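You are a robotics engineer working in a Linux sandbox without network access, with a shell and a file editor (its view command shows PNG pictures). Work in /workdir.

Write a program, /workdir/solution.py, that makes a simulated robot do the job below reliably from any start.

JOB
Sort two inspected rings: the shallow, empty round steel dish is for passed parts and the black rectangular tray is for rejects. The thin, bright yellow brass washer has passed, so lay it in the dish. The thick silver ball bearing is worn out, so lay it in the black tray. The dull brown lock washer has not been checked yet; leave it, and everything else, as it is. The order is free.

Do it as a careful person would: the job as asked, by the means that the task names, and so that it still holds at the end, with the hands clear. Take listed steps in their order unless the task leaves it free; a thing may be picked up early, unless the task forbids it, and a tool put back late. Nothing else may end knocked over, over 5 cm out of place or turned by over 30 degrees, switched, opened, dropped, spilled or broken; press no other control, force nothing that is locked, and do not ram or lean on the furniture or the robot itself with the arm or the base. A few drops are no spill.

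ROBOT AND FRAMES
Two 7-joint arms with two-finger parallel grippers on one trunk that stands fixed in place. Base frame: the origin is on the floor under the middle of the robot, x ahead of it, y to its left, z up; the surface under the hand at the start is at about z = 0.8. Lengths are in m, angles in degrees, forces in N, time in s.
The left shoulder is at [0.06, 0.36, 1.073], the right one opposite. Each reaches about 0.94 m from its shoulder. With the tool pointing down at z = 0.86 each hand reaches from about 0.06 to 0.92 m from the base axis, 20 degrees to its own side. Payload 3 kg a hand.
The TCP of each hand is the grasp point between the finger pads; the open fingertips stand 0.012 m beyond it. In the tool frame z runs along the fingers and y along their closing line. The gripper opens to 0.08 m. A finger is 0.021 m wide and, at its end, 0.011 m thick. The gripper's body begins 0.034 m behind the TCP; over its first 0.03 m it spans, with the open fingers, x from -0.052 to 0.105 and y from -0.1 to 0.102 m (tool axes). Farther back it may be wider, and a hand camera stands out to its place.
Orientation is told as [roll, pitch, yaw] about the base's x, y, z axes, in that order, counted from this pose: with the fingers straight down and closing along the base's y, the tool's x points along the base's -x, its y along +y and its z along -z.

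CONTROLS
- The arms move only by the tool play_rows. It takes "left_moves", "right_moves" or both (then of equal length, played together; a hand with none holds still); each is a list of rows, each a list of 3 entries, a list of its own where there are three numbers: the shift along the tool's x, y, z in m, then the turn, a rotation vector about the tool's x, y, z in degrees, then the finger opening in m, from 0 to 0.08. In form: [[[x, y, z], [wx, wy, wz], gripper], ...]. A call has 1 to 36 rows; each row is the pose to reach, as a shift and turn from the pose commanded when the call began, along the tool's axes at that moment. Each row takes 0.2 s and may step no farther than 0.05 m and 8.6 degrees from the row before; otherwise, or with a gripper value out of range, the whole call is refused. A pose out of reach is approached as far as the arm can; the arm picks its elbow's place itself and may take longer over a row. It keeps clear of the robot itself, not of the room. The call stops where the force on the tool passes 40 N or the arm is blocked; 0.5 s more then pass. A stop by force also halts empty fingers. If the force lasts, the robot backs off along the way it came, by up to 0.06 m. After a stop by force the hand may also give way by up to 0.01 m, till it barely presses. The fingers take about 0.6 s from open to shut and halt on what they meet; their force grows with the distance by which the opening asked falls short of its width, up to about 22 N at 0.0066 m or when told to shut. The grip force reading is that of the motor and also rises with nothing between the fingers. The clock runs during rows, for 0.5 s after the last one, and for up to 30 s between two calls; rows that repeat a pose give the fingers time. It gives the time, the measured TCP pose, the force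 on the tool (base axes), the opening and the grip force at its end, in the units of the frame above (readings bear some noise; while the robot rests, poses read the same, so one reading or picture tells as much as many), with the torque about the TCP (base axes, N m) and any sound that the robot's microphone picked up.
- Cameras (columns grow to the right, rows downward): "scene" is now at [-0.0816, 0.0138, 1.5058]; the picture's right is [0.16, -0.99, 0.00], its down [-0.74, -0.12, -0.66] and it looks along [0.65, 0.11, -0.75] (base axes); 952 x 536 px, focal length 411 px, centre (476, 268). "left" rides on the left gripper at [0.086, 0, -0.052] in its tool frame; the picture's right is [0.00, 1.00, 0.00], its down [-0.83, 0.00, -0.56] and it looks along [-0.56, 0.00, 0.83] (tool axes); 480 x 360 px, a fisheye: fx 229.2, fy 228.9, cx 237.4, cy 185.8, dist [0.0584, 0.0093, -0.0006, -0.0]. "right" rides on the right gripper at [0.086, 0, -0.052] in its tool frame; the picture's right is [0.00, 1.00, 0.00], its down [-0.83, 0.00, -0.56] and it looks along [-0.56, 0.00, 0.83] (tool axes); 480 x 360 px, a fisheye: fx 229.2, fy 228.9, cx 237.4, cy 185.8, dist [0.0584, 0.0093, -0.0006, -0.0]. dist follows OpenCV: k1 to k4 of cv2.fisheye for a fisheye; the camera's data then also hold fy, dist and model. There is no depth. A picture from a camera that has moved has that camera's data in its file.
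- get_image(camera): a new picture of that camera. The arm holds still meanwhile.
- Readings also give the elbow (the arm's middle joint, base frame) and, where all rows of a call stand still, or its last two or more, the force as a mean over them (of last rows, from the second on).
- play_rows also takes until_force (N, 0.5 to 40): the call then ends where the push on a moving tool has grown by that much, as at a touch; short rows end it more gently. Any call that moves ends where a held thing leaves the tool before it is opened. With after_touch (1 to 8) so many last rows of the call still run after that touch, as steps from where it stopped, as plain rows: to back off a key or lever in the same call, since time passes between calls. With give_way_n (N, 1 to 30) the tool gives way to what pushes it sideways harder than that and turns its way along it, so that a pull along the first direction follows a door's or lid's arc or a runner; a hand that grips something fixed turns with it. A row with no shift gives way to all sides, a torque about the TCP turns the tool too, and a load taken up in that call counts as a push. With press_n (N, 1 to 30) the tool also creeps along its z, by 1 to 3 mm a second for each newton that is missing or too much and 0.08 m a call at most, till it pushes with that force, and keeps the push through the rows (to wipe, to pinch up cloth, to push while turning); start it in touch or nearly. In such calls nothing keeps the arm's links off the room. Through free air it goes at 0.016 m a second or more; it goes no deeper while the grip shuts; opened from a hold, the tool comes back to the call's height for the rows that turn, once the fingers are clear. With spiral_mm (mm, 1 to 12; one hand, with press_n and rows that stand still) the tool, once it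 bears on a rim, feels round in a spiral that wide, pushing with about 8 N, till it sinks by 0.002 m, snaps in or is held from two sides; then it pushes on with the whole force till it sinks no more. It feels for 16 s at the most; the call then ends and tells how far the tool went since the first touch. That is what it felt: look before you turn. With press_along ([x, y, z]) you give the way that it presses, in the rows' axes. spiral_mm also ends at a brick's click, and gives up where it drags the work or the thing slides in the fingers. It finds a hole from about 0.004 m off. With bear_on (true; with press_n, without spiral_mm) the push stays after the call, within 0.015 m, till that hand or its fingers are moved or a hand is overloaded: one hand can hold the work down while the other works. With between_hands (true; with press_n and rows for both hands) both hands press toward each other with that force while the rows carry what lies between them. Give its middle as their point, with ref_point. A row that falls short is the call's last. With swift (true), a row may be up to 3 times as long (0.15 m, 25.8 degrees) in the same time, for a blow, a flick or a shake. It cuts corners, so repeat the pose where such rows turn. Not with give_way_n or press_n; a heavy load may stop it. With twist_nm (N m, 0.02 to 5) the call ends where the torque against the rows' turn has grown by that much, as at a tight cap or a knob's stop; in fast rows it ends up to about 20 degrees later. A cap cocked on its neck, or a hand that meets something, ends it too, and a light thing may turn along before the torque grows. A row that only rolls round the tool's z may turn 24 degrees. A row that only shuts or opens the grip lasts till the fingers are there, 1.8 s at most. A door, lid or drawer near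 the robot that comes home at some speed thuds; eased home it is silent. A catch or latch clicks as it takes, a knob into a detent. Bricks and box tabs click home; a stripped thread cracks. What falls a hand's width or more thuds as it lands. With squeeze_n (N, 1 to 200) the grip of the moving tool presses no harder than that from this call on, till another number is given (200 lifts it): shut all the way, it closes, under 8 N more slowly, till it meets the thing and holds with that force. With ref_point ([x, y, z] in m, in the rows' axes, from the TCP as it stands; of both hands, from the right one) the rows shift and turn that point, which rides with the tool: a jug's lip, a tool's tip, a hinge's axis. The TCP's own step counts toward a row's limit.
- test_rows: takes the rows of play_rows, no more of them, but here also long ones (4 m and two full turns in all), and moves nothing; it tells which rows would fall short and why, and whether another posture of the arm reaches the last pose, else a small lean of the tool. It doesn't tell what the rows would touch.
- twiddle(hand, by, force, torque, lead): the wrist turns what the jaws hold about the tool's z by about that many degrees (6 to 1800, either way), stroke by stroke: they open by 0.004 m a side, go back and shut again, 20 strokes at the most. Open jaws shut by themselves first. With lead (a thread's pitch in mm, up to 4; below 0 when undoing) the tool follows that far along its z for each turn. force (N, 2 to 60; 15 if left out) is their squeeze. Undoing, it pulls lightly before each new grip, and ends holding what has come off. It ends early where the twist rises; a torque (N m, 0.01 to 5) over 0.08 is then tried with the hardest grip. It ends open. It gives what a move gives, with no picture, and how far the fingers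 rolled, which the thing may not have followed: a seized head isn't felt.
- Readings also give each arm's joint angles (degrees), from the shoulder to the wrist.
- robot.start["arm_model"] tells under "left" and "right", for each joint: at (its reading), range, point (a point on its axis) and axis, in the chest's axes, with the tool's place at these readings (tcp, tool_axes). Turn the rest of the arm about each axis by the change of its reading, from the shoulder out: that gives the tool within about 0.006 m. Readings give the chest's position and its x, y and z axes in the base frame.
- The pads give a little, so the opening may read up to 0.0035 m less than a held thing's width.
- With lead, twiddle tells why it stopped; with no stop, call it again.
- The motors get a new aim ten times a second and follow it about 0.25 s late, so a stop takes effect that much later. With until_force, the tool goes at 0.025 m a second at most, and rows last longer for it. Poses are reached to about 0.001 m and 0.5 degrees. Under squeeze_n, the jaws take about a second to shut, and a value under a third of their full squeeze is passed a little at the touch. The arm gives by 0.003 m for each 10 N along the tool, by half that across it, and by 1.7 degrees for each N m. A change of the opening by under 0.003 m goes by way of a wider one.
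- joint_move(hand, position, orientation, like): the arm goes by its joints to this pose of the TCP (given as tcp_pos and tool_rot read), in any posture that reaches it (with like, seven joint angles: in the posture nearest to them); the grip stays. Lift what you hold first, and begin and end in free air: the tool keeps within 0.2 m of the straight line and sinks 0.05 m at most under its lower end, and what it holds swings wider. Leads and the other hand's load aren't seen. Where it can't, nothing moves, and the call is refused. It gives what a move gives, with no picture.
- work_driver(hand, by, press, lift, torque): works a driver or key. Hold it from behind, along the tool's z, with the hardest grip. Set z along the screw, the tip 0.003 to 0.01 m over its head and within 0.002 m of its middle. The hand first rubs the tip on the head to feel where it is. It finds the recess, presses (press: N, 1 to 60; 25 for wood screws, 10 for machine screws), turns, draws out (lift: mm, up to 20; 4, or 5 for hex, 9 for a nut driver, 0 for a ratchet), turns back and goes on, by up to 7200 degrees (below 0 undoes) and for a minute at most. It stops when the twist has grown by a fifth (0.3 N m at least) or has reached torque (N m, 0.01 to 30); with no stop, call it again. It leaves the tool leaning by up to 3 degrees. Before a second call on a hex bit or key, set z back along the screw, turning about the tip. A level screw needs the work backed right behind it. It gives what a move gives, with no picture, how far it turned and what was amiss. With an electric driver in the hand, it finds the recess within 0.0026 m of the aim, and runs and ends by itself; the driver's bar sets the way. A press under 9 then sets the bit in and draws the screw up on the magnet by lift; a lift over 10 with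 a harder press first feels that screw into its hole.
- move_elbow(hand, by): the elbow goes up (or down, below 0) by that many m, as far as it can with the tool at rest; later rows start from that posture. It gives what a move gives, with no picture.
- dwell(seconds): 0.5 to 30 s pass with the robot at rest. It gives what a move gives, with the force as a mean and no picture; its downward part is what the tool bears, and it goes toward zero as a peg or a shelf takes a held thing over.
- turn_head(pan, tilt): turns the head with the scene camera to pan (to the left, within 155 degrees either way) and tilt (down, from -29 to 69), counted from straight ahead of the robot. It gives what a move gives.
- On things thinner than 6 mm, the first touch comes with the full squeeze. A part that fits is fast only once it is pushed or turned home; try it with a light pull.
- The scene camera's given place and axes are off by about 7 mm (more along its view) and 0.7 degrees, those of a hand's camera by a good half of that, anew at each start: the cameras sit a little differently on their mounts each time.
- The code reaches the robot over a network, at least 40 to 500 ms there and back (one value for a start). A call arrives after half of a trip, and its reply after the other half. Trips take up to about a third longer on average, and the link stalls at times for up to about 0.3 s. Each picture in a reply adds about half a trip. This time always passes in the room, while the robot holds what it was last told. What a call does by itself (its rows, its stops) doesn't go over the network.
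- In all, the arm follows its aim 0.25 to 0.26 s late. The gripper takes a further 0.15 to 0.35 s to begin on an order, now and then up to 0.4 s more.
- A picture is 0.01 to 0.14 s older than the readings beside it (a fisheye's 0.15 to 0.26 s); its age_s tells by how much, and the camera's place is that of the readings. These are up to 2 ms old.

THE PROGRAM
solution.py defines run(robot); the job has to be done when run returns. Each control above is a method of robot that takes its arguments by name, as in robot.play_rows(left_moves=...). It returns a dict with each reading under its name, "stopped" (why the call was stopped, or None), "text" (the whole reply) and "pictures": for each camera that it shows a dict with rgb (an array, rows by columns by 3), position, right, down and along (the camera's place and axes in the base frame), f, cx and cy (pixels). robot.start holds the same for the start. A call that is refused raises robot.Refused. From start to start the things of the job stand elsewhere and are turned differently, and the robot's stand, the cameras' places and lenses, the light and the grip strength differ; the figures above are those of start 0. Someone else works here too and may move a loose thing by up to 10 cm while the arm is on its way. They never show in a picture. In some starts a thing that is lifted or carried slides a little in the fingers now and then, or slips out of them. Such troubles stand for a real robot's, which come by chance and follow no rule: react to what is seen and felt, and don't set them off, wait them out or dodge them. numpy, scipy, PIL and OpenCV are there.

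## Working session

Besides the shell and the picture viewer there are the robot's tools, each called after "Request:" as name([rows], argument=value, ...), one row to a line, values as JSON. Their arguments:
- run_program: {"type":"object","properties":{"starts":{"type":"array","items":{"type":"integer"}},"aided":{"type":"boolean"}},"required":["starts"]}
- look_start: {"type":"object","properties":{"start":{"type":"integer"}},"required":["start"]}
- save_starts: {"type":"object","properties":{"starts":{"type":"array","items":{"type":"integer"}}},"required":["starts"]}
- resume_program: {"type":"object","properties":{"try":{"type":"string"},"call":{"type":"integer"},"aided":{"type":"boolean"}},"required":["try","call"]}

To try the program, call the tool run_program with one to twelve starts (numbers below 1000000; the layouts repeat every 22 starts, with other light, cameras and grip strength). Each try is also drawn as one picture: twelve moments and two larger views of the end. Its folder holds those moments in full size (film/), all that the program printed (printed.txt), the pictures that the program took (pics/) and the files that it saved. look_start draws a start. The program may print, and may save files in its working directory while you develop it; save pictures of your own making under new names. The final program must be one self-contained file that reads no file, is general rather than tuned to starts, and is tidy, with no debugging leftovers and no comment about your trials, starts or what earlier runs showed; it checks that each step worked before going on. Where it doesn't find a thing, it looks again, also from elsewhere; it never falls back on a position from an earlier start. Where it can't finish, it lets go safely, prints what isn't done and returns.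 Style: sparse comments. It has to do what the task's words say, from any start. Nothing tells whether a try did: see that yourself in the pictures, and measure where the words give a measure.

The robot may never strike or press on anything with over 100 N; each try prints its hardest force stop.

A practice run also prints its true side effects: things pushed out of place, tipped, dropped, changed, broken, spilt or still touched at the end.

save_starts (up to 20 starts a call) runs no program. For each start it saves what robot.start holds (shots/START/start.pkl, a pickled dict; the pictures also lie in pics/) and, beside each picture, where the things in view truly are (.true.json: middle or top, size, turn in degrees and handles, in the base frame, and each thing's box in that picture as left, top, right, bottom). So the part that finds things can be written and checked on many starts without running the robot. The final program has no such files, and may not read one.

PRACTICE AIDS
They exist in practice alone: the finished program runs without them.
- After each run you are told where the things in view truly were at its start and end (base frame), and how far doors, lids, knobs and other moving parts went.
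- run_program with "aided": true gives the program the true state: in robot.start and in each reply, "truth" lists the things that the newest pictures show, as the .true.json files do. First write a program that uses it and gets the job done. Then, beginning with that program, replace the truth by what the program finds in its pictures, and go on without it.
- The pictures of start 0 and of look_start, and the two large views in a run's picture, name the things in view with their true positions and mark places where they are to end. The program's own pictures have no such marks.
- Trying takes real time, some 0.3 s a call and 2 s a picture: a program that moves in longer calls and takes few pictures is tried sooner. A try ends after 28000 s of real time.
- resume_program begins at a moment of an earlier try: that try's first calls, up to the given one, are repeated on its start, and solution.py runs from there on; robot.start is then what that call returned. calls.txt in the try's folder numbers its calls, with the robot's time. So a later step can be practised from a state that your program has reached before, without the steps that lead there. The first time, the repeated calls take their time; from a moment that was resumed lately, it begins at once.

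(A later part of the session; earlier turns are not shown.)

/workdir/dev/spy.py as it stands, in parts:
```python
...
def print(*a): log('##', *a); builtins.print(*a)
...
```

```bash
cd /workdir; grep -n "@@\|##" runs/009_start92/out.txt; awk '/real job/{f=1} f' runs/009_start92/out.txt | grep -v "> release" | cut -c1-170 | sed -n 12,75p
```

```text
40:@@ setback the brass washer is no longer seen under the hand
82:@@ placed brass washer [0.684 0.207]
127:@@ placed ball bearing [ 0.658 -0.196]
131:@@ ---------------- real job ('in_tray', 'in_dish')
485:## Trying again: the fingers did not close on the brass washer.
512:## Trying again: the fingertips did not come down beside the ring.
540:## Trying again: the fingertips did not come down beside the ring.
568:## Trying again: the fingertips did not come down beside the ring.
595:## Trying again: the fingertips did not come down beside the ring.
623:## Trying again: the fingertips did not come down beside the ring.
659:## Trying again: the arm fell short of a pose.
663:## Trying again: the arm fell short of a pose.
667:## Trying again: the arm fell short of a pose.
671:## Trying again: the arm fell short of a pose.
675:## Trying again: the arm fell short of a pose.
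679:## Trying again: the arm fell short of a pose.
683:## Trying again: the arm fell short of a pose.
687:## Trying again: the arm fell short of a pose.
704:## Not done: the brass washer is not in the steel dish.
  70 t177.8 left 18  [0.3005, 0.6001, 1.0899] [0.0, 0.0, 30.0] w 0.0796 
  70 t177.8 right 18  [0.3023, -0.6001, 1.0879] [0.2, 0.3, -29.8] w 0.0801 
  72 pic scene 20
   > survey [array([ 0.668, -0.204]), array([0.731, 0.217])] 8.1s
   > leads [array([0.677, 0.209]), array([0.5102, 0.5976]), array([0.5704, 0.5248])] 2.7s
   > grasp ('left', 0, array([  0.677 ,   0.209 ,   0.816 , -28.7628,   0.    ,  -0.    ])) 0.0s
   > grasp ('right', None) 0.0s
  73 t194.8 left 22  [0.6761, 0.2086, 0.9195] [-0.4, 0.1, -28.7] w 0.0796 
  74 pic left 21
   > sight ('brass washer', array([0.6784, 0.2114]), array([-2.6,  4.4])) 0.2s
   > grasp ('left', 0, array([  0.6784,   0.2114,   0.816 , -28.5227,   0.    ,  -0.    ])) 0.0s
   > grasp ('right', None) 0.0s
  75 t198.7 left 14  [0.6785, 0.2112, 0.9201] [0.2, -0.2, 31.3] w 0.0796 
  76 pic left 22
   > sight ('brass washer', array([0.6764, 0.2064]), array([-4.6, -0.6])) 0.3s
   > calibrate (2, 'CALERR', array([0.7, 0.2]), array([-2.1,  4.3,  0.7])) 0.0s
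   > recheck ('black tray', array([0.74 , 0.217]), False) 1.0s
   > neighbours ([], 620) 0.5s
   > grasp ('left', 11, array([  0.6817,   0.2072,   0.816 , -43.8212,   0.    ,  -0.    ])) 0.0s
  77 t204.5 left 16  [0.6819, 0.2068, 0.8903] [0.0, 0.1, -43.6] w 0.0353 
  78 t207.5 left 12 uf [0.682, 0.2075, 0.8441] [0.0, 0.1, -43.6] w 0.0353 
  79 pic left 23
   > sight ('brass washer', array([0.6803, 0.2078]), array([-0.7,  0.8])) 0.0s
   > calibrate (3, 'CALERR', array([0.5, 0.4]), array([-1.8,  4.7, -1.7])) 0.0s
  80 t209.5 left 6  [0.682, 0.2075, 0.8441] [0.0, 0.1, -43.6] w 0.0353 
  81 t211.1 left 5 uf [0.6816, 0.2073, 0.8298] [0.0, 0.1, -43.6] w 0.0353 
  82 t212.9 left 6  [0.6812, 0.2073, 0.8274] [0.0, 0.1, -44.1] w 0.0353 
  83 t217.0 left 25 uf [0.6817, 0.2074, 0.8158] [0.0, 0.1, -44.1] w 0.0353 stopped in row 17 (left hand): the force on the tool changed by as much as was asked; the comma
  84 t218.8 left 4  [0.6817, 0.2074, 0.8157] [0.0, 0.1, -44.1] w 0.0175 
  85 t221.2 left 9  [0.681, 0.2069, 0.8897] [0.0, 0.1, -44.1] w 0.0175 
      TRUE brass washer [0.681, 0.208, 0.805] -> [0.681, 0.207, 0.879] tilt 0
  86 t226.7 left 24  [0.6652, -0.2012, 0.8924] [4.2, -14.7, -58.5] w 0.0175 
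      TRUE brass washer [0.681, 0.207, 0.879] -> [0.667, -0.203, 0.882] tilt 15
  87 pic left 24
   > recheck ('steel dish', array([ 0.666, -0.204]), False) 0.1s
  88 t228.7 left 6  [0.6641, -0.2025, 0.89] [4.2, -14.7, -58.5] w 0.0175 
  89 t233.3 left 20 uf [0.664, -0.2024, 0.8315] [4.2, -14.7, -58.5] w 0.0175 
      TRUE brass washer [0.666, -0.204, 0.88] -> [0.666, -0.204, 0.821] tilt 15
  90 t235.7 left 25 uf [0.6642, -0.2021, 0.8281] [4.1, -14.7, -58.5] w 0.0175 stopped in row 9 (left hand): the force on the tool changed by as much as was asked; the com
      TRUE brass washer [0.666, -0.204, 0.821] -> [0.666, -0.204, 0.818] tilt 15
  91 t237.5 left 6  [0.6639, -0.2024, 0.8292] [4.2, -14.7, -58.5] w 0.0175 
  92 t239.2 left 4  [0.664, -0.2024, 0.8292] [3.7, -14.5, -58.4] w 0.0286 
      TRUE brass washer [0.666, -0.204, 0.819] -> [0.666, -0.204, 0.814] tilt 0
  93 t241.8 left 10  [0.6637, -0.2025, 0.9195] [3.7, -14.4, -58.4] w 0.0286 
  94 t243.7 left 6  [0.6638, -0.2019, 0.9207] [3.4, -11.8, -58.4] w 0.0798 
  95 pic left 25
   > sight ('brass washer', array([ 0.6705, -0.2094]), array([ 4.5, -5.4])) 0.2s
   > recheck ('steel dish', array([ 0.666, -0.208]), False) 0.1s
   > leads [array([ 0.99  , -0.1376]), array([0.6994, 0.0336]), array([0.7888, 0.174 ])] 3.7s
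   > grasp ('left', None) 0.1s
   > grasp ('right', None) 0.1s
  96 t254.1 left 27  [0.3493, 0.4856, 1.0658] [-1.5, -0.8, 17.4] w 0.0798 
  97 t256.5 left 9  [0.2997, 0.5992, 1.0898] [-0.1, 0.3, 30.4] w 0.0798 
  98 t258.8 right 6  [0.3022, -0.6001, 1.0903] [0.2, 0.3, -29.7] w 0.0801 
  99 t264.0 right 23  [0.7608, -0.1932, 1.09] [-12.4, -20.7, 45.5] w 0.0801 
  100 t266.8 right 11  [0.873, -0.1649, 0.9199] [-12.7, -20.4, 46.2] w 0.0801 
  101 pic right 26
   > sight ('ball bearing', None, None) 0.3s
  102 t270.4 right 11  [0.7599, -0.1925, 1.0894] [-12.6, -20.5, 46.0] w 0.0801 
  103 t274.2 right 16  [0.7606, -0.1926, 1.0907] [17.5, -16.7, -34.3] w 0.0801 
  104 t277.0 right 11  [0.8729, -0.1654, 0.9189] [17.5, -16.7, -34.3] w 0.0801 
  105 pic right 27
   > sight ('ball bearing', None, None) 0.3s
   > grasp ('left', 29, array([  0.6995,   0.0319,   0.8133, -87.0541,  -0.4111,   7.9894])) 0.2s
```

```bash
cd /workdir; sed -n 225,704p runs/009_start92/out.txt | grep -v "> release\|> grasp\| pic " | cut -c1-130 | awk 'NR>95' | head -230
```

```text
   > recheck ('black tray', array([0.74 , 0.217]), False) 0.8s
  200 t535.9 right 6  [0.6481, 0.2296, 0.8892] [-13.1, 7.7, 164.5] w 0.0304 
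  201 t540.3 right 19 uf [0.6473, 0.2304, 0.8351] [-13.1, 7.7, 164.5] w 0.0304 
      TRUE brass washer [0.638, 0.237, 0.886] -> [0.638, 0.237, 0.832] tilt 15
      TRUE worn ball bearing [0.648, 0.231, 0.882] -> [0.648, 0.232, 0.828] tilt 15
  202 t544.8 right 26 uf [0.6475, 0.2304, 0.8227] [-13.1, 7.6, 164.5] w 0.0304 stopped in row 19 (right hand): the force on the to
      TRUE brass washer [0.638, 0.237, 0.832] -> [0.638, 0.237, 0.82] tilt 15
      TRUE worn ball bearing [0.648, 0.232, 0.828] -> [0.648, 0.232, 0.815] tilt 15
  203 t546.5 right 6  [0.6475, 0.2304, 0.8243] [-13.1, 7.7, 164.5] w 0.0304 
  204 t548.3 right 4  [0.6475, 0.2304, 0.8243] [-13.1, 7.7, 164.5] w 0.0416 
      TRUE brass washer [0.638, 0.237, 0.822] -> [0.638, 0.237, 0.814] tilt 0
      TRUE worn ball bearing [0.648, 0.232, 0.817] -> [0.648, 0.233, 0.808] tilt 0
  205 t550.9 right 10  [0.648, 0.2296, 0.9199] [-13.1, 7.7, 164.5] w 0.0416 
  206 t556.0 right 22  [0.6474, 0.2308, 0.9197] [-6.5, -23.1, 61.2] w 0.0795 
   > sight ('ball bearing', array([0.6481, 0.2314]), array([ 0.1, -1.6])) 0.3s
   > recheck ('black tray', array([0.74 , 0.211]), False) 1.0s
  208 t563.4 right 27  [0.3581, -0.4683, 1.0617] [3.5, -1.7, -15.4] w 0.0795 
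  209 t566.0 right 10  [0.2995, -0.6002, 1.0901] [0.0, 0.0, -30.1] w 0.0795 
  210 t567.8 left 6  [0.2997, 0.6002, 1.0897] [-0.2, 0.0, 30.0] w 0.0798 
  210 t567.8 right 6  [0.2996, -0.6002, 1.0901] [0.0, 0.0, -30.1] w 0.0795 
  211 t572.8 left 22  [0.6996, 0.1997, 1.0901] [-0.2, 0.1, 0.0] w 0.0798 
  211 t572.8 right 22  [0.6996, -0.1998, 1.0895] [-0.1, -0.1, -0.1] w 0.0795 
  214 t575.9 left 11  [0.4997, 0.2002, 1.0905] [0.2, -0.1, -30.2] w 0.0798 
  214 t575.9 right 11  [0.5006, -0.2005, 1.0911] [-0.2, 0.1, 30.0] w 0.0795 
  217 t579.2 left 12  [0.4196, 0.3999, 1.0894] [0.0, 0.1, 0.2] w 0.0798 
  217 t579.2 right 12  [0.4193, -0.4001, 1.0885] [0.2, 0.1, -0.1] w 0.0795 
  220 t582.5 left 12  [0.3002, 0.6001, 1.0909] [0.0, 0.2, 30.0] w 0.0798 
  220 t582.5 right 12  [0.3019, -0.6005, 1.0908] [0.2, -0.2, -30.0] w 0.0795 
   > survey [array([ 0.67 , -0.204]), array([0.737, 0.217])] 9.3s
   > still_home False 0.2s
  223 t597.5 right 22  [0.6683, -0.2075, 0.9178] [0.0, 0.4, 29.0] w 0.0795 
   > sight ('brass washer', None, None) 0.3s
  225 t601.4 right 14  [0.6706, -0.2101, 0.9205] [0.3, -0.3, -31.0] w 0.0795 
   > sight ('brass washer', None, None) 0.3s
  227 t607.1 right 23  [0.6705, -0.2089, 0.9195] [0.3, 0.0, 88.5] w 0.0795 
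   > sight ('brass washer', None, None) 0.3s
  229 t612.5 right 22  [0.3007, -0.6021, 1.0902] [0.2, -0.2, -29.6] w 0.0795 
  230 t614.3 left 6  [0.3006, 0.6001, 1.0908] [0.0, 0.2, 30.0] w 0.0798 
  230 t614.3 right 6  [0.3008, -0.6021, 1.0902] [0.2, -0.2, -29.6] w 0.0795 
  231 t618.1 left 16  [0.6197, 0.4191, 1.0908] [0.1, 0.0, 0.1] w 0.0798 
  231 t618.1 right 16  [0.6208, -0.421, 1.0876] [0.0, 0.4, 0.0] w 0.0795 
  234 t621.8 left 14  [0.5196, 0.1508, 1.089] [0.1, 0.0, 0.2] w 0.0798 
  234 t621.8 right 14  [0.5206, -0.1492, 1.0894] [-0.2, -0.4, -0.1] w 0.0795 
  237 t625.0 left 11  [0.3603, 0.2512, 1.0895] [-0.1, -0.1, -35.1] w 0.0798 
  237 t625.0 right 11  [0.3606, -0.2502, 1.0905] [0.3, 0.1, 35.0] w 0.0795 
  240 t629.1 left 16  [0.3012, 0.6002, 1.0901] [0.0, -0.1, 29.8] w 0.0798 
  240 t629.1 right 16  [0.2991, -0.5996, 1.0901] [-0.3, 0.0, -30.0] w 0.0795 
   > survey [array([ 0.668, -0.204]), array([0.737, 0.217])] 9.6s
   > leads [array([0.6424, 0.229 ]), array([0.6438, 0.246 ]), array([0.5744, 0.5254])] 4.4s
  243 t648.6 left 21  [0.6438, 0.2285, 0.9207] [0.3, 0.0, -27.9] w 0.0798 
   > sight ('brass washer', array([0.6428, 0.236 ]), array([ 4.8, -1. ])) 0.3s
  245 t653.5 left 14  [0.6423, 0.2359, 0.9196] [-0.2, 0.1, 33.2] w 0.0798 
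   > sight ('brass washer', array([0.6422, 0.2406]), array([4.2, 3.6])) 0.2s
   > calibrate (2, 'CALERR', array([0.7, 0.7]), array([-2.2,  0.8, -2.3])) 0.0s
   > recheck ('black tray', array([0.734, 0.214]), False) 1.0s
   > neighbours ([], 525) 0.7s
  247 t660.0 left 15  [0.6354, 0.2401, 0.89] [-0.2, 5.2, -26.9] w 0.0347 
  248 t663.0 left 12 uf [0.6353, 0.2399, 0.8447] [-0.2, 5.2, -26.9] w 0.0347 
   > sight ('brass washer', array([0.6421, 0.2353]), array([ 4.1, -1.7])) 0.1s
   > calibrate (3, 'CALERR', array([0.4, 0.1]), array([-2.3, -0.6,  4.8])) 0.0s
  250 t665.0 left 6  [0.6353, 0.2385, 0.8448] [0.1, 4.8, -26.9] w 0.0347 
  251 t666.6 left 5 uf [0.6348, 0.2384, 0.8313] [0.1, 4.8, -26.9] w 0.0347 
  252 t668.4 left 6  [0.6349, 0.2396, 0.829] [0.1, 4.8, -26.9] w 0.0347 
  253 t672.5 left 26 uf [0.635, 0.239, 0.8169] [0.0, 4.8, -26.9] w 0.0347 stopped in row 18 (left hand): the force on the tool cha
  254 t674.3 left 4  [0.635, 0.2389, 0.8169] [0.0, 4.8, -26.9] w 0.0285 
  255 t675.9 left 4  [0.6351, 0.2389, 0.8171] [-0.2, 5.2, -26.9] w 0.0407 
## Trying again: the fingers did not close on the brass washer.
  256 t679.7 left 11  [0.6343, 0.2389, 0.9193] [-0.2, 5.2, -26.9] w 0.0798 
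  257 t681.5 left 6  [0.643, 0.2407, 0.9208] [0.1, -0.2, -26.9] w 0.0798 
   > sight ('brass washer', array([0.6382, 0.2362]), array([ 0.2, -0.8])) 0.3s
  259 t686.4 left 14  [0.6383, 0.2358, 0.9196] [0.2, -0.3, 32.9] w 0.0798 
   > sight ('brass washer', array([0.6388, 0.2368]), array([ 0.8, -0.2])) 0.3s
   > calibrate (2, 'CALERR', array([ 0., -0.]), array([-1.7, -1. ,  4.8])) 0.0s
   > recheck ('black tray', array([0.737, 0.217]), False) 1.1s
   > neighbours ([], 532) 0.7s
  261 t692.1 left 10  [0.6367, 0.237, 0.8904] [-0.2, 0.1, 3.3] w 0.0351 
  262 t695.1 left 12 uf [0.6373, 0.2371, 0.8441] [-0.1, 0.1, 3.3] w 0.0351 
   > sight ('brass washer', array([0.64  , 0.2374]), array([2. , 0.4])) 0.1s
   > calibrate (3, 'CALERR', array([ 0.1, -0. ]), array([-1.8, -1.5,  8.6])) 0.0s
  264 t697.2 left 6  [0.6382, 0.237, 0.843] [-0.2, 0.1, 2.8] w 0.0351 
  265 t698.8 left 5 uf [0.6386, 0.2369, 0.8308] [-0.2, 0.1, 2.8] w 0.0351 
  266 t700.6 left 6  [0.6375, 0.237, 0.8276] [-0.2, 0.1, 2.8] w 0.0351 
  267 t702.6 left 25 uf [0.6377, 0.2368, 0.825] [-0.2, 0.1, 2.8] w 0.0351 stopped in row 7 (left hand): the force on the tool chan
## Trying again: the fingertips did not come down beside the ring.
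  268 t705.9 left 10  [0.6374, 0.2367, 0.9204] [0.3, 0.1, 2.8] w 0.08 
  269 t708.5 left 10  [0.6383, 0.237, 0.9195] [-0.1, -0.3, -26.8] w 0.08 
   > sight ('brass washer', array([0.6378, 0.2372]), array([-0.2,  0.2])) 0.3s
  271 t713.4 left 14  [0.6385, 0.2366, 0.9194] [0.0, -0.1, 32.8] w 0.08 
   > sight ('brass washer', array([0.6382, 0.2368]), array([ 0.2, -0.2])) 0.3s
   > calibrate (2, 'CALERR', array([0.3, 0.3]), array([-1.5, -1.2,  8.6])) 0.0s
   > recheck ('black tray', array([0.74, 0.22]), False) 1.1s
   > neighbours ([], 589) 0.7s
  273 t720.6 left 18  [0.6379, 0.2373, 0.8906] [-0.2, 0.0, -56.9] w 0.0354 
  274 t723.6 left 12 uf [0.6382, 0.2376, 0.8441] [-0.2, 0.0, -56.9] w 0.0354 
   > sight ('brass washer', array([0.6387, 0.2363]), array([ 0.7, -0.7])) 0.1s
   > calibrate (3, 'CALERR', array([0.2, 0.2]), array([-1.5, -1.5, 10.2])) 0.0s
  276 t725.6 left 6  [0.6382, 0.2371, 0.8441] [-0.2, 0.0, -56.9] w 0.0354 
  277 t727.2 left 5 uf [0.6384, 0.2374, 0.8294] [-0.2, 0.0, -56.9] w 0.0354 
  278 t729.0 left 6  [0.638, 0.2372, 0.8288] [0.5, 0.2, -56.9] w 0.0354 
  279 t730.9 left 26 uf [0.6381, 0.2371, 0.8249] [0.5, 0.2, -56.9] w 0.0354 stopped in row 6 (left hand): the force on the tool ch
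## Trying again: the fingertips did not come down beside the ring.
  280 t734.5 left 10  [0.6379, 0.238, 0.92] [0.5, 0.2, -56.9] w 0.0797 
  281 t737.1 left 10  [0.6384, 0.2363, 0.92] [-0.3, 0.0, -27.5] w 0.0797 
   > sight ('brass washer', array([0.6386, 0.2372]), array([0.6, 0.2])) 0.2s
  283 t741.5 left 14  [0.6383, 0.2373, 0.9206] [-0.2, -0.1, 33.1] w 0.0797 
   > sight ('brass washer', array([0.638 , 0.2366]), array([ 0. , -0.4])) 0.3s
   > calibrate (2, 'CALERR', array([ 0.8, -0.6]), array([-2.1, -1.1, 10.3])) 0.0s
   > recheck ('black tray', array([0.74 , 0.226]), False) 0.7s
   > neighbours ([], 551) 0.4s
  285 t749.6 left 27  [0.6389, 0.2368, 0.8975] [0.1, 0.1, -120.4] w 0.0348 
  286 t753.0 left 14  [0.639, 0.2358, 0.8901] [-0.1, 0.0, -177.1] w 0.0348 
  287 t755.9 left 12 uf [0.6386, 0.2358, 0.8445] [-0.1, 0.0, -177.1] w 0.0348 
   > sight ('brass washer', array([0.6392, 0.2364]), array([ 1.2, -0.6])) 0.1s
   > calibrate (3, 'CALERR', array([ 0.9, -0.6]), array([-2.1, -0.9,  9.9])) 0.0s
  289 t758.0 left 6  [0.6394, 0.2367, 0.8445] [-0.1, 0.0, -177.1] w 0.0348 
  290 t759.5 left 5 uf [0.6394, 0.2365, 0.8301] [0.0, 0.0, -177.1] w 0.0348 
  291 t761.3 left 6  [0.6384, 0.2366, 0.8279] [-0.1, 0.0, -177.1] w 0.0348 
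  292 t763.2 left 25 uf [0.6382, 0.2366, 0.8251] [0.0, 0.0, -177.1] w 0.0346 stopped in row 6 (left hand): the force on the tool c
## Trying again: the fingertips did not come down beside the ring.
  293 t766.7 left 10  [0.6382, 0.2366, 0.9201] [-0.1, -0.3, -177.1] w 0.0794 
  294 t772.7 left 27  [0.6381, 0.2362, 0.9196] [0.0, -0.1, -27.1] w 0.0794 
   > sight ('brass washer', array([0.639 , 0.2366]), array([ 1. , -0.4])) 0.3s
  296 t777.5 left 14  [0.6391, 0.2364, 0.9205] [0.1, -0.2, 32.9] w 0.0794 
   > sight ('brass washer', array([0.639, 0.237]), array([1., 0.])) 0.2s
   > calibrate (2, 'CALERR', array([ 0.7, -0.2]), array([-2.1, -1.3,  9.9])) 0.0s
   > recheck ('black tray', array([0.74 , 0.226]), False) 0.8s
   > neighbours ([], 581) 0.7s
  298 t782.7 left 10  [0.6386, 0.2375, 0.8897] [-0.3, 0.3, 3.1] w 0.0348 
  299 t785.7 left 12 uf [0.6389, 0.2371, 0.8444] [-0.3, 0.3, 3.1] w 0.0348 
   > sight ('brass washer', array([0.6391, 0.2368]), array([ 1.1, -0.2])) 0.0s
   > calibrate (3, 'CALERR', array([ 0.7, -0.2]), array([-2.1, -1.4, 10.7])) 0.0s
  301 t787.6 left 6  [0.6388, 0.2371, 0.8445] [0.2, -0.3, 3.1] w 0.0348 
  302 t789.2 left 5 uf [0.6389, 0.2367, 0.8297] [0.2, -0.3, 3.1] w 0.0348 
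  303 t791.0 left 6  [0.638, 0.237, 0.8282] [-0.1, 0.1, 2.8] w 0.0348 
  304 t793.1 left 26 uf [0.6377, 0.2372, 0.825] [-0.2, 0.1, 2.8] w 0.0348 stopped in row 7 (left hand): the force on the tool chan
## Trying again: the fingertips did not come down beside the ring.
  305 t796.5 left 10  [0.638, 0.2369, 0.9198] [-0.2, 0.0, 2.8] w 0.0798 
  306 t799.1 left 10  [0.6397, 0.2369, 0.9199] [0.0, 0.1, -27.0] w 0.0798 
   > sight ('brass washer', array([0.6386, 0.2364]), array([ 0.6, -0.6])) 0.3s
  308 t803.8 left 14  [0.6386, 0.2365, 0.9203] [0.1, 0.1, 32.8] w 0.0798 
   > sight ('brass washer', array([0.639 , 0.2364]), array([ 1. , -0.6])) 0.2s
   > calibrate (2, 'CALERR', array([ 0.8, -0.3]), array([-1.7, -1.4, 10.7])) 0.0s
   > recheck ('black tray', array([0.743, 0.226]), False) 0.9s
   > neighbours ([], 587) 0.4s
  310 t812.0 left 27  [0.6387, 0.2363, 0.8974] [0.0, -0.1, -121.1] w 0.0347 
  311 t815.4 left 14  [0.6386, 0.2371, 0.891] [0.0, 0.0, -176.7] w 0.0347 
  312 t818.4 left 12 uf [0.6391, 0.2373, 0.8437] [0.0, 0.0, -176.7] w 0.0347 
   > sight ('brass washer', array([0.6398, 0.2361]), array([ 1.8, -0.9])) 0.1s
   > calibrate (3, 'CALERR', array([ 1. , -0.6]), array([-2. , -1.1,  9.7])) 0.0s
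  314 t820.4 left 6  [0.6387, 0.2361, 0.8435] [0.0, 0.0, -177.2] w 0.0347 
  315 t822.0 left 5 uf [0.6387, 0.2367, 0.8301] [0.0, 0.0, -177.2] w 0.0347 
  316 t823.8 left 6  [0.6389, 0.2367, 0.8281] [0.0, 0.0, -177.2] w 0.0347 
  317 t825.8 left 26 uf [0.6389, 0.2358, 0.825] [0.0, 0.0, -177.2] w 0.0343 stopped in row 7 (left hand): the force on the tool ch
## Trying again: the fingertips did not come down beside the ring.
  318 t829.2 left 10  [0.639, 0.2361, 0.9196] [0.0, 0.0, -177.2] w 0.0799 
  319 t835.3 left 27  [0.6389, 0.2361, 0.9201] [0.2, 0.0, -26.9] w 0.0799 
   > sight ('brass washer', array([0.639 , 0.2364]), array([ 1. , -0.6])) 0.3s
  321 t840.0 left 14  [0.6386, 0.2363, 0.9201] [-0.2, 0.1, 32.6] w 0.0799 
   > sight ('brass washer', array([0.639 , 0.2364]), array([ 1. , -0.6])) 0.3s
   > calibrate (2, 'CALERR', array([ 1. , -0.6]), array([-2. , -1.1,  9.7])) 0.0s
   > recheck ('black tray', array([0.74 , 0.226]), False) 1.0s
   > neighbours ([], 576) 0.6s
  323 t846.6 left 16  [0.6356, 0.2385, 0.8903] [0.3, 15.2, -26.4] w 0.035 
  324 t849.4 left 11 uf [0.636, 0.2381, 0.8458] [0.3, 15.2, -26.4] w 0.035 
   > sight ('brass washer', array([0.6374, 0.2378]), array([-0.6,  0.8])) 0.0s
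   > calibrate (3, 'CALERR', array([ 1.2, -0.4]), array([-2. , -0.3,  6. ])) 0.0s
  326 t851.3 left 6  [0.6353, 0.2389, 0.8456] [-0.2, 14.9, -27.6] w 0.035 
  327 t852.9 left 5 uf [0.6353, 0.2392, 0.8328] [-0.2, 14.9, -27.6] w 0.035 
  328 t854.7 left 6  [0.6354, 0.239, 0.8306] [-0.2, 14.9, -27.1] w 0.035 
  329 t859.0 left 26 uf [0.6353, 0.2379, 0.8181] [-0.1, 14.9, -27.0] w 0.035 stopped in row 19 (left hand): the force on the tool 
  330 t860.8 left 4  [0.6352, 0.2379, 0.8181] [-0.1, 14.9, -27.0] w 0.0181 
      TRUE brass washer [0.638, 0.237, 0.814] -> [0.64, 0.235, 0.815] tilt 6
      TRUE worn ball bearing [0.649, 0.232, 0.808] -> [0.661, 0.225, 0.808] tilt 0
  331 t863.2 left 9  [0.6355, 0.2379, 0.8893] [-0.1, 14.9, -27.0] w 0.0181 
      TRUE brass washer [0.64, 0.235, 0.815] -> [0.64, 0.235, 0.886] tilt 6
  332 t867.3 left 26  [0.6558, -0.0472, 0.8889] [-1.0, -4.9, -46.7] w 0.0181 
      TRUE brass washer [0.64, 0.235, 0.886] -> [0.66, -0.052, 0.887] tilt 24
  333 t868.1 left 13  [0.6557, -0.0471, 0.8902] [-1.0, -4.9, -46.7] w 0.0181 
## Trying again: the arm fell short of a pose.
  334 t869.0 left 13  [0.6556, -0.0476, 0.8904] [-1.0, -5.0, -46.7] w 0.0181 
  335 t869.8 left 13  [0.6568, -0.0476, 0.8899] [-1.0, -5.0, -46.7] w 0.0181 
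## Trying again: the arm fell short of a pose.
  336 t870.6 left 13  [0.6577, -0.0477, 0.8901] [-1.0, -4.9, -46.7] w 0.0181 
  337 t871.4 left 13  [0.6587, -0.0475, 0.8899] [-1.0, -4.9, -46.7] w 0.0181 
## Trying again: the arm fell short of a pose.
  338 t872.3 left 13  [0.6587, -0.048, 0.89] [-1.0, -5.4, -46.3] w 0.0181 
  339 t873.1 left 13  [0.66, -0.048, 0.8901] [-1.0, -5.4, -46.3] w 0.0181 
## Trying again: the arm fell short of a pose.
  340 t874.0 left 12  [0.6602, -0.0476, 0.89] [-0.9, -5.5, -46.3] w 0.0181 
  341 t874.8 left 13  [0.6598, -0.0489, 0.8899] [-1.0, -5.4, -46.3] w 0.0181 
## Trying again: the arm fell short of a pose.
  342 t875.7 left 12  [0.6599, -0.0488, 0.89] [-1.0, -5.4, -46.3] w 0.0181 
  343 t876.5 left 12  [0.6602, -0.0494, 0.8901] [-1.0, -6.2, -46.3] w 0.0181 
## Trying again: the arm fell short of a pose.
  344 t877.4 left 12  [0.66, -0.0495, 0.8901] [-1.0, -6.1, -46.3] w 0.0181 
  345 t878.2 left 12  [0.6587, -0.0508, 0.8901] [-0.9, -6.1, -46.3] w 0.0181 
## Trying again: the arm fell short of a pose.
  346 t879.1 left 12  [0.6588, -0.0507, 0.8901] [-1.0, -6.1, -46.8] w 0.0181 
  347 t879.8 left 12  [0.6588, -0.0507, 0.8901] [-1.0, -6.1, -46.8] w 0.0181 
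## Trying again: the arm fell short of a pose.
  348 t884.2 left 19  [0.6355, 0.2383, 0.8896] [0.1, 14.9, -27.1] w 0.0181 
      TRUE brass washer [0.663, -0.055, 0.889] -> [0.64, 0.236, 0.886] tilt 6
  349 t888.9 left 20 uf [0.6352, 0.2381, 0.8306] [0.1, 14.8, -27.1] w 0.0181 
      TRUE brass washer [0.64, 0.236, 0.886] -> [0.64, 0.236, 0.827] tilt 6
  350 t893.2 left 26 uf [0.6353, 0.2372, 0.8182] [0.1, 14.8, -27.2] w 0.0181 stopped in row 19 (left hand): the force on the tool 
      TRUE brass washer [0.64, 0.236, 0.827] -> [0.64, 0.235, 0.815] tilt 6
  351 t895.0 left 6  [0.6353, 0.2386, 0.8192] [0.1, 14.8, -27.1] w 0.0181 
  352 t896.9 left 4  [0.6353, 0.2386, 0.8192] [0.1, 14.8, -27.1] w 0.0288 
      TRUE brass washer [0.64, 0.236, 0.816] -> [0.64, 0.236, 0.809] tilt 29
  353 t899.7 left 11  [0.635, 0.2386, 0.9205] [0.1, 14.8, -27.1] w 0.0288 
   > still_home False 0.2s
  354 t902.2 left 8  [0.6482, 0.2309, 0.9197] [0.0, -0.1, -27.2] w 0.0799 
   > sight ('ball bearing', array([0.6577, 0.2264]), array([-3.3,  1.4])) 0.3s
   > recheck ('black tray', array([0.737, 0.214]), False) 1.0s
  356 t908.5 left 21  [0.3003, 0.6004, 1.0914] [0.1, 0.1, 30.0] w 0.0799 
## Not done: the brass washer is not in the steel dish.
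```

```bash
cd /workdir; grep -n "@@" runs/009_start100/out.txt; awk '/real job/{f=1} f' runs/009_start100/out.txt | grep -v "> release\| pic " | cut -c1-130 | sed -n 10,120p
```

```text
51:@@ setback the brass washer did not come to rest where it should
76:@@ setback the brass washer is no longer seen under the hand
93:@@ setback something is in the hand's way
113:@@ setback the brass washer is no longer seen under the hand
133:@@ setback the brass washer is no longer seen under the hand
153:@@ setback the brass washer is no longer seen under the hand
173:@@ setback the brass washer is no longer seen under the hand
193:@@ setback the brass washer is no longer seen under the hand
238:@@ placed ball bearing [0.608 0.113]
241:@@ ---------------- real job ('in_dish_wall', 'by_tray2')
   > survey [array([ 0.672, -0.176]), array([0.728, 0.268])] 7.8s
   > leads [array([ 0.637, -0.142]), array([0.565 , 0.5676])] 2.9s
  128 t403.6 left 27  [0.6139, -0.0884, 0.9351] [-0.3, -0.4, -49.4] w 0.0798 
  129 t406.0 left 7  [0.6364, -0.1415, 0.9199] [0.1, 0.2, -56.2] w 0.0798 
   > sight ('brass washer', array([ 0.634, -0.135]), array([-7.,  8.])) 0.2s
   > recheck ('steel dish', array([ 0.674, -0.17 ]), False) 0.1s
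  131 t410.8 left 14  [0.6348, -0.1345, 0.9198] [-0.2, 0.1, 4.0] w 0.0798 
   > sight ('brass washer', array([ 0.6296, -0.1434]), array([-11.4,  -0.4])) 0.3s
   > calibrate (2, 'CALERR', array([-2. ,  0.1]), array([-0.2,  8.2,  1.5])) 0.0s
   > recheck ('steel dish', array([ 0.68 , -0.178]), False) 0.1s
   > neighbours ([], 536) 0.7s
   > grasp ('left', 205, array([  0.645 ,  -0.1482,   0.816 , -40.9717,   0.    ,  -0.    ])) 0.7s
  133 t416.7 left 12  [0.645, -0.149, 0.8907] [0.3, 0.2, -40.7] w 0.0347 
  134 t420.1 left 12 uf [0.6443, -0.1488, 0.8435] [0.3, 0.2, -40.6] w 0.0347 
   > sight ('brass washer', None, None) 0.1s
   > sight ('brass washer', None, None) 0.3s
## Trying again: the brass washer is no longer seen under the hand.
  136 t424.1 left 9  [0.6437, -0.148, 0.9201] [0.3, 0.2, -40.6] w 0.0798 
  137 t426.7 left 8  [0.6402, -0.1431, 0.92] [0.1, -0.1, -56.1] w 0.0798 
   > sight ('brass washer', array([ 0.6394, -0.1423]), array([-1.6,  0.7])) 0.3s
   > recheck ('steel dish', array([ 0.68 , -0.178]), False) 0.1s
  139 t431.7 left 14  [0.6388, -0.1425, 0.9199] [-0.2, 0.3, 4.1] w 0.0798 
   > sight ('brass washer', array([ 0.64  , -0.1433]), array([-1. , -0.3])) 0.3s
   > calibrate (2, 'CALERR', array([-0.5,  0.7]), array([0.8, 8.7, 1.6])) 0.0s
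   > recheck ('steel dish', array([ 0.682, -0.178]), False) 0.1s
   > neighbours ([], 556) 0.6s
   > grasp ('left', 208, array([  0.6466,  -0.1476,   0.816 , -40.8634,   0.    ,  -0.    ])) 0.6s
  141 t437.6 left 12  [0.6466, -0.1481, 0.8899] [0.2, 0.2, -41.0] w 0.0346 
  142 t441.0 left 12 uf [0.647, -0.1475, 0.8442] [0.2, 0.1, -41.0] w 0.0346 
   > sight ('brass washer', None, None) 0.1s
  144 t443.9 left 6  [0.6463, -0.1476, 0.8443] [-0.1, -0.1, -40.7] w 0.0346 
  145 t445.9 left 5 uf [0.6463, -0.1477, 0.8305] [-0.1, -0.1, -40.7] w 0.0344 
  146 t448.1 left 6  [0.647, -0.148, 0.8266] [-0.1, -0.1, -40.7] w 0.0345 
  147 t452.6 left 24 uf [0.6462, -0.1473, 0.8161] [-0.1, 0.0, -40.7] w 0.0345 stopped in row 18 (left hand): the force on the tool
      TRUE soak dish_top [0.682, -0.179, 0.804] -> [0.68, -0.176, 0.804] tilt None
      TRUE clean steel dish [0.682, -0.179, 0.818] -> [0.68, -0.176, 0.818] tilt 0
  148 t454.9 left 4  [0.6462, -0.1473, 0.8161] [-0.1, 0.0, -40.7] w 0.0002 
      TRUE brass washer [0.638, -0.14, 0.805] -> [0.63, -0.13, 0.805] tilt 0
      TRUE soak dish_top [0.68, -0.176, 0.804] -> [0.672, -0.169, 0.804] tilt None
      TRUE clean steel dish [0.68, -0.176, 0.818] -> [0.672, -0.169, 0.818] tilt 0
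  149 t457.0 left 4  [0.6462, -0.1473, 0.8161] [-0.1, 0.0, -40.7] w 0.0311 
## Trying again: the fingers did not close on the brass washer.
  150 t460.4 left 11  [0.6467, -0.1473, 0.9208] [-0.1, -0.1, -40.7] w 0.0798 
  151 t463.0 left 8  [0.6398, -0.1432, 0.9189] [0.1, 0.0, -56.1] w 0.0798 
   > sight ('brass washer', array([ 0.63  , -0.1293]), array([-0. ,  0.7])) 0.2s
   > recheck ('steel dish', array([ 0.67 , -0.168]), False) 0.0s
   > leads [array([0.608 , 0.1124]), array([ 0.926 , -0.1636]), array([ 0.8314, -0.0336])] 3.8s
   > grasp ('left', 79, array([  0.6079,   0.1121,   0.8152, -99.3038,   3.8801,  23.6843])) 0.7s
   > grasp ('right', 89, array([ 0.6079,  0.1113,  0.8144, 85.7606,  1.1828, 15.9562])) 0.6s
  153 t473.4 left 13  [0.6075, 0.1127, 0.9201] [0.3, 0.0, -39.6] w 0.0798 
   > sight ('ball bearing', array([0.609 , 0.1124]), array([0. , 0.4])) 0.3s
   > recheck ('black tray', array([0.728, 0.268]), False) 0.7s
   > grasp ('left', 79, array([  0.6089,   0.1121,   0.8152, -99.2647,   3.8639,  23.6869])) 0.6s
   > grasp ('right', 91, array([ 0.6089,  0.1113,  0.8144, 85.709 ,  1.1972, 15.9551])) 0.7s
  155 t481.1 left 14  [0.6091, 0.1114, 0.9214] [0.2, 0.1, 20.8] w 0.0798 
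   > sight ('ball bearing', array([0.6096, 0.1124]), array([0.6, 0.4])) 0.3s
   > calibrate (2, 'CALERR', array([0.3, 0.9]), array([1.3, 8.6, 1.5])) 0.0s
   > recheck ('black tray', array([0.737, 0.265]), False) 0.8s
   > neighbours ([], 947) 0.6s
   > grasp ('left', 185, array([  0.6092,   0.1126,   0.8152, -99.2102,   3.8414,  23.6906])) 0.8s
  157 t490.6 left 26  [0.6096, 0.112, 0.8895] [0.2, 23.7, -99.0] w 0.0477 
  158 t493.9 left 12 uf [0.6095, 0.1125, 0.8438] [0.3, 23.7, -99.0] w 0.0477 
   > sight ('ball bearing', array([0.6099, 0.1131]), array([0.9, 1.1])) 0.0s
   > calibrate (3, 'CALERR', array([0.5, 0.7]), array([1.2, 8.9, 1.1])) 0.0s
  160 t497.0 left 6  [0.6095, 0.1123, 0.8437] [-0.4, 24.1, -99.3] w 0.0477 
  161 t498.9 left 5 uf [0.6089, 0.1127, 0.829] [-0.4, 24.2, -99.3] w 0.0477 
  162 t501.1 left 6  [0.6105, 0.1118, 0.8279] [0.3, 23.7, -99.0] w 0.0477 
  163 t505.7 left 26 uf [0.6103, 0.112, 0.8153] [0.2, 23.7, -99.0] w 0.0477 stopped in row 18 (left hand): the force on the tool c
  164 t508.0 left 4  [0.6102, 0.112, 0.8153] [0.3, 23.7, -99.0] w 0.0309 
  165 t510.8 left 9  [0.61, 0.1124, 0.8895] [0.3, 23.7, -99.0] w 0.0309 
      TRUE worn ball bearing [0.61, 0.112, 0.805] -> [0.61, 0.112, 0.879] tilt 0
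  166 t515.3 left 17  [0.7082, 0.2486, 0.8907] [0.3, 0.2, -39.6] w 0.0309 
      TRUE worn ball bearing [0.61, 0.112, 0.879] -> [0.712, 0.246, 0.881] tilt 24
   > recheck ('black tray', array([0.737, 0.265]), False) 1.0s
  168 t520.2 left 8  [0.6922, 0.2616, 0.8906] [0.0, 0.0, -53.7] w 0.0309 
      TRUE worn ball bearing [0.712, 0.246, 0.881] -> [0.695, 0.258, 0.881] tilt 24
  169 t525.3 left 21 uf [0.6913, 0.2622, 0.8278] [0.0, 0.1, -53.7] w 0.0309 
      TRUE worn ball bearing [0.695, 0.258, 0.881] -> [0.694, 0.259, 0.818] tilt 24
  170 t527.8 left 25 uf [0.6916, 0.2611, 0.8241] [0.0, 0.1, -53.7] w 0.0309 stopped in row 7 (left hand): the force on the tool ch
      TRUE worn ball bearing [0.694, 0.259, 0.818] -> [0.694, 0.258, 0.814] tilt 22
  171 t529.9 left 6  [0.6917, 0.2611, 0.8248] [0.0, 0.1, -53.7] w 0.0309 
  172 t532.1 left 4  [0.6915, 0.2621, 0.8249] [0.0, 0.0, -54.2] w 0.0417 
      TRUE worn ball bearing [0.694, 0.258, 0.815] -> [0.694, 0.258, 0.808] tilt 0
  173 t535.1 left 10  [0.6923, 0.2629, 0.9207] [0.0, 0.0, -54.2] w 0.0417 
  174 t538.2 left 10  [0.6909, 0.2599, 0.9204] [-0.1, 0.0, -23.7] w 0.0796 
   > sight ('ball bearing', array([0.6947, 0.2585]), array([0.7, 0.5])) 0.3s
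   > recheck ('black tray', array([0.743, 0.268]), False) 1.0s
  176 t545.4 left 21  [0.3004, 0.5999, 1.0895] [0.1, -0.1, 29.9] w 0.0796 
  177 t547.6 left 6  [0.3004, 0.6009, 1.0896] [0.1, -0.1, 29.9] w 0.0796 
  177 t547.6 right 6  [0.3005, -0.5995, 1.0888] [0.2, 0.3, -29.7] w 0.0801 
  178 t553.0 left 22  [0.7012, 0.2002, 1.0916] [-0.1, 0.2, 0.2] w 0.0796 
  178 t553.0 right 22  [0.6999, -0.202, 1.0905] [-0.1, 0.1, -0.1] w 0.0801 
  181 t557.6 left 11  [0.5006, 0.1996, 1.0895] [-0.3, -0.2, -30.1] w 0.0796 
  181 t557.6 right 11  [0.4994, -0.2007, 1.0894] [0.1, -0.3, 30.3] w 0.0801 
  184 t562.6 left 12  [0.4198, 0.4009, 1.0894] [0.2, 0.1, 0.1] w 0.0796 
  184 t562.6 right 12  [0.4207, -0.3983, 1.0919] [0.0, 0.3, 0.0] w 0.0801 
  187 t567.5 left 12  [0.2991, 0.6003, 1.0917] [-0.2, -0.3, 30.1] w 0.0796 
  187 t567.5 right 12  [0.2991, -0.5993, 1.0892] [0.1, -0.2, -30.2] w 0.0801 
   > survey [array([ 0.668, -0.166]), array([0.737, 0.268])] 10.0s
   > still_home True 0.1s
   > still_home True 0.2s
## Done: the brass washer lies in the steel dish and the ball bearing in the black tray.
```

```bash
cd /workdir; sed -n 330,338p runs/009_start92/calls.txt | cut -c1-400; cat > solution.py <<'E'
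import numpy as np
def run(robot):
    print(robot.start['text'])
    print(robot.start.get('arm_model',{}).get('left'))
    r=robot.test_rows(left_moves=[[[0,0,0],[0,0,-5],0.0],[[0.02,0.02,0],[0,0,0],0.0],[[0.05,0.05,0],[0,0,0],0.0]])
    print(r['text'])
E
```

```text
330 860.8 s play_rows
331 863.2 s play_rows
332 867.3 s play_rows
333 868.1 s play_rows
334 869.0 s play_rows
335 869.8 s play_rows
336 870.6 s play_rows
337 871.4 s play_rows
338 872.3 s play_rows
```

Request:
resume_program(try="009_start92", call=333)

```text
start 92: the program ran to its end; ended at 865 s after 1 calls; force stops 0; side effects: brass washer is still touched; picture: runs/010_start92/film.png
truly, at the start (base frame, m): brass washer middle [0.503, -0.138, 0.801], turned -54.0 degrees; soak dish top [0.668, -0.205, 0.804], turned 44.0 degrees; worn ball bearing middle [0.516, -0.064, 0.804], turned 171.0 degrees; drain tray top [0.74, 0.217, 0.804], turned -90.0 degrees; long flange bolt middle [0.628, 0.166, 0.808], turned 6.0 degrees; long flange bolt middle [0.709, 0.156, 0.808], turned -9.0 degrees; drain tray middle [0.74, 0.217, 0.825], turned -90.0 degrees; clean steel dish middle [0.668, -0.205, 0.818], turned 44.0 degrees; front sprocket middle [0.785, 0.174, 0.807], turned -88.0 degrees; long flange bolt middle [0.691, 0.286, 0.808], turned -66.0 degrees; long flange bolt middle [0.793, 0.228, 0.808], turned 41.0 degrees; cardboard scrap middle [0.718, -0.385, 0.802]; lock washer middle [0.75, 0.0, 0.801], turned -90.0 degrees; worn ball bearing inner race middle [0.516, -0.064, 0.804], turned to 0.0 degrees (shut 0.0, open 360.0); rusty nut middle [0.869, 0.168, 0.81], turned -88.0 degrees; foil seal middle [0.822, 0.41, 0.801]
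truly, at the end (base frame, m): brass washer middle [0.662, -0.054, 0.887], turned -150.0 degrees; soak dish top [0.669, -0.204, 0.804], turned 44.0 degrees; worn ball bearing middle [0.655, 0.23, 0.808], turned -64.0 degrees; drain tray top [0.738, 0.216, 0.804], turned -90.0 degrees; lock washer middle [0.75, 0.0, 0.801], turned -90.0 degrees; clean steel dish middle [0.669, -0.204, 0.818], turned 44.0 degrees; long flange bolt middle [0.707, 0.154, 0.808], turned -9.0 degrees; long flange bolt middle [0.626, 0.165, 0.808], turned 6.0 degrees; front sprocket middle [0.783, 0.173, 0.807], turned -88.0 degrees; drain tray middle [0.738, 0.216, 0.825], turned -90.0 degrees; worn ball bearing inner race middle [0.655, 0.23, 0.808], turned to -0.7 degrees (shut 0.0, open 360.0); rusty nut middle [0.867, 0.166, 0.81], turned -88.0 degrees; long flange bolt middle [0.791, 0.226, 0.808], turned 41.0 degrees; long flange bolt middle [0.69, 0.285, 0.808], turned -66.0 degrees; cardboard scrap middle [0.718, -0.385, 0.802]
truly, parts that move: worn ball bearing inner race turns from 0 (shut) to 360 (open) degrees: 0 at the start, -0.7 to 0 on the way, -0.7 at the end; left carton flap turns from 0 (shut) to 190 (open) degrees: -0 at the start, -0 to -0 on the way, -0 at the end; right carton flap turns from 0 (shut) to 190 (open) degrees: -0 at the start, -0 to -0 on the way, -0 at the end; degreaser bottle trigger turns from 0 (shut) to 20 (open) degrees: -0 at the start, -0 to -0 on the way, -0 at the end; press lever turns from 0 (shut) to 150 (open) degrees: -0 at the start, -0 to -0 on the way, -0 at the end
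clock: 865.2
left_tcp_pos: [0.6549, -0.0458, 0.8879]
left_tool_rot: [-1.0, -4.5, -47.1]
left_force: [0.7, -0.2, 0.2]
left_ft_torque: [-0.04, -0.04, 0.0]
left_width: 0.0175
left_gripper_force: 21.9
left_joint angles: [163.6, -86.0, -92.1, 83.4, -86.4, 83.8, 19.8]
left_elbow: [0.3844, 0.3681, 1.0912]
left hand out of reach, approached as far as the arm can: row 1 (row 1: joint 1 at its end (1 is at the shoulder); short by 0.005 m and 0.0 degrees)
right_tcp_pos: [0.2996, -0.6001, 1.0903]
right_tool_rot: [-0.1, -0.3, -30.3]
right_force: [0.7, 0.3, 0.5]
right_ft_torque: [-0.02, 0.02, 0.02]
right_width: 0.0797
right_gripper_force: 0.0
right_joint angles: [-2.1, -49.2, -36.4, 150.5, -28.0, 74.2, 10.6]
right_elbow: [-0.137, -0.4018, 1.3289]
left joints allow a turn about the tool's z of: [220.0, -90.0]
chest position: [0.0001, 0.0001, 1.0728]
chest axes: [[1.0, 0.0, 0.0], [0.0, 1.0, 0.0], [0.0, 0.0, 1.0]]
head pan, tilt: [-0.1, 44.9]
{'at': [13.86, 16.84, 5.62, 93.92, -1.74, 69.32, 19.85], 'range': [[-164.0, 164.0], [-99.0, 99.0], [-164.0, 164.0], [6.0, 174.0], [-164.0, 164.0], [-33.0, 179.0], [-209.0, 119.0]], 'point': [[0.06, 0.36, 0.0], [0.06, 0.36, 0.0], [0.1489, 0.3381, 0.3024], [0.2233, 0.3114, 0.2786], [0.5894, 0.1819, 0.2202], [0.5894, 0.1819, 0.2202], [0.6722, 0.152, 0.1132]], 'axis': [[0.0, 0.0, -1.0], [0.2395, 0.9709, 0.0], [-0.2813, 0.0694, -0.9571], [0.3293, 0.9438, -0.0284], [-0.88, 0.3177, 0.3531], [0.3395, 0.9406, 0.0], [0.0, 0.0, 1.0]], 'slides': [False, False, False, False, False, False, False], 'tcp': [0.6722, 0.152, 0.0132], 'tool_axes': [[-1.0, 0.0, 0.0], [0.0, 1.0, 0.0], [0.0, 0.0, -1.0]]}
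every row is in reach
```

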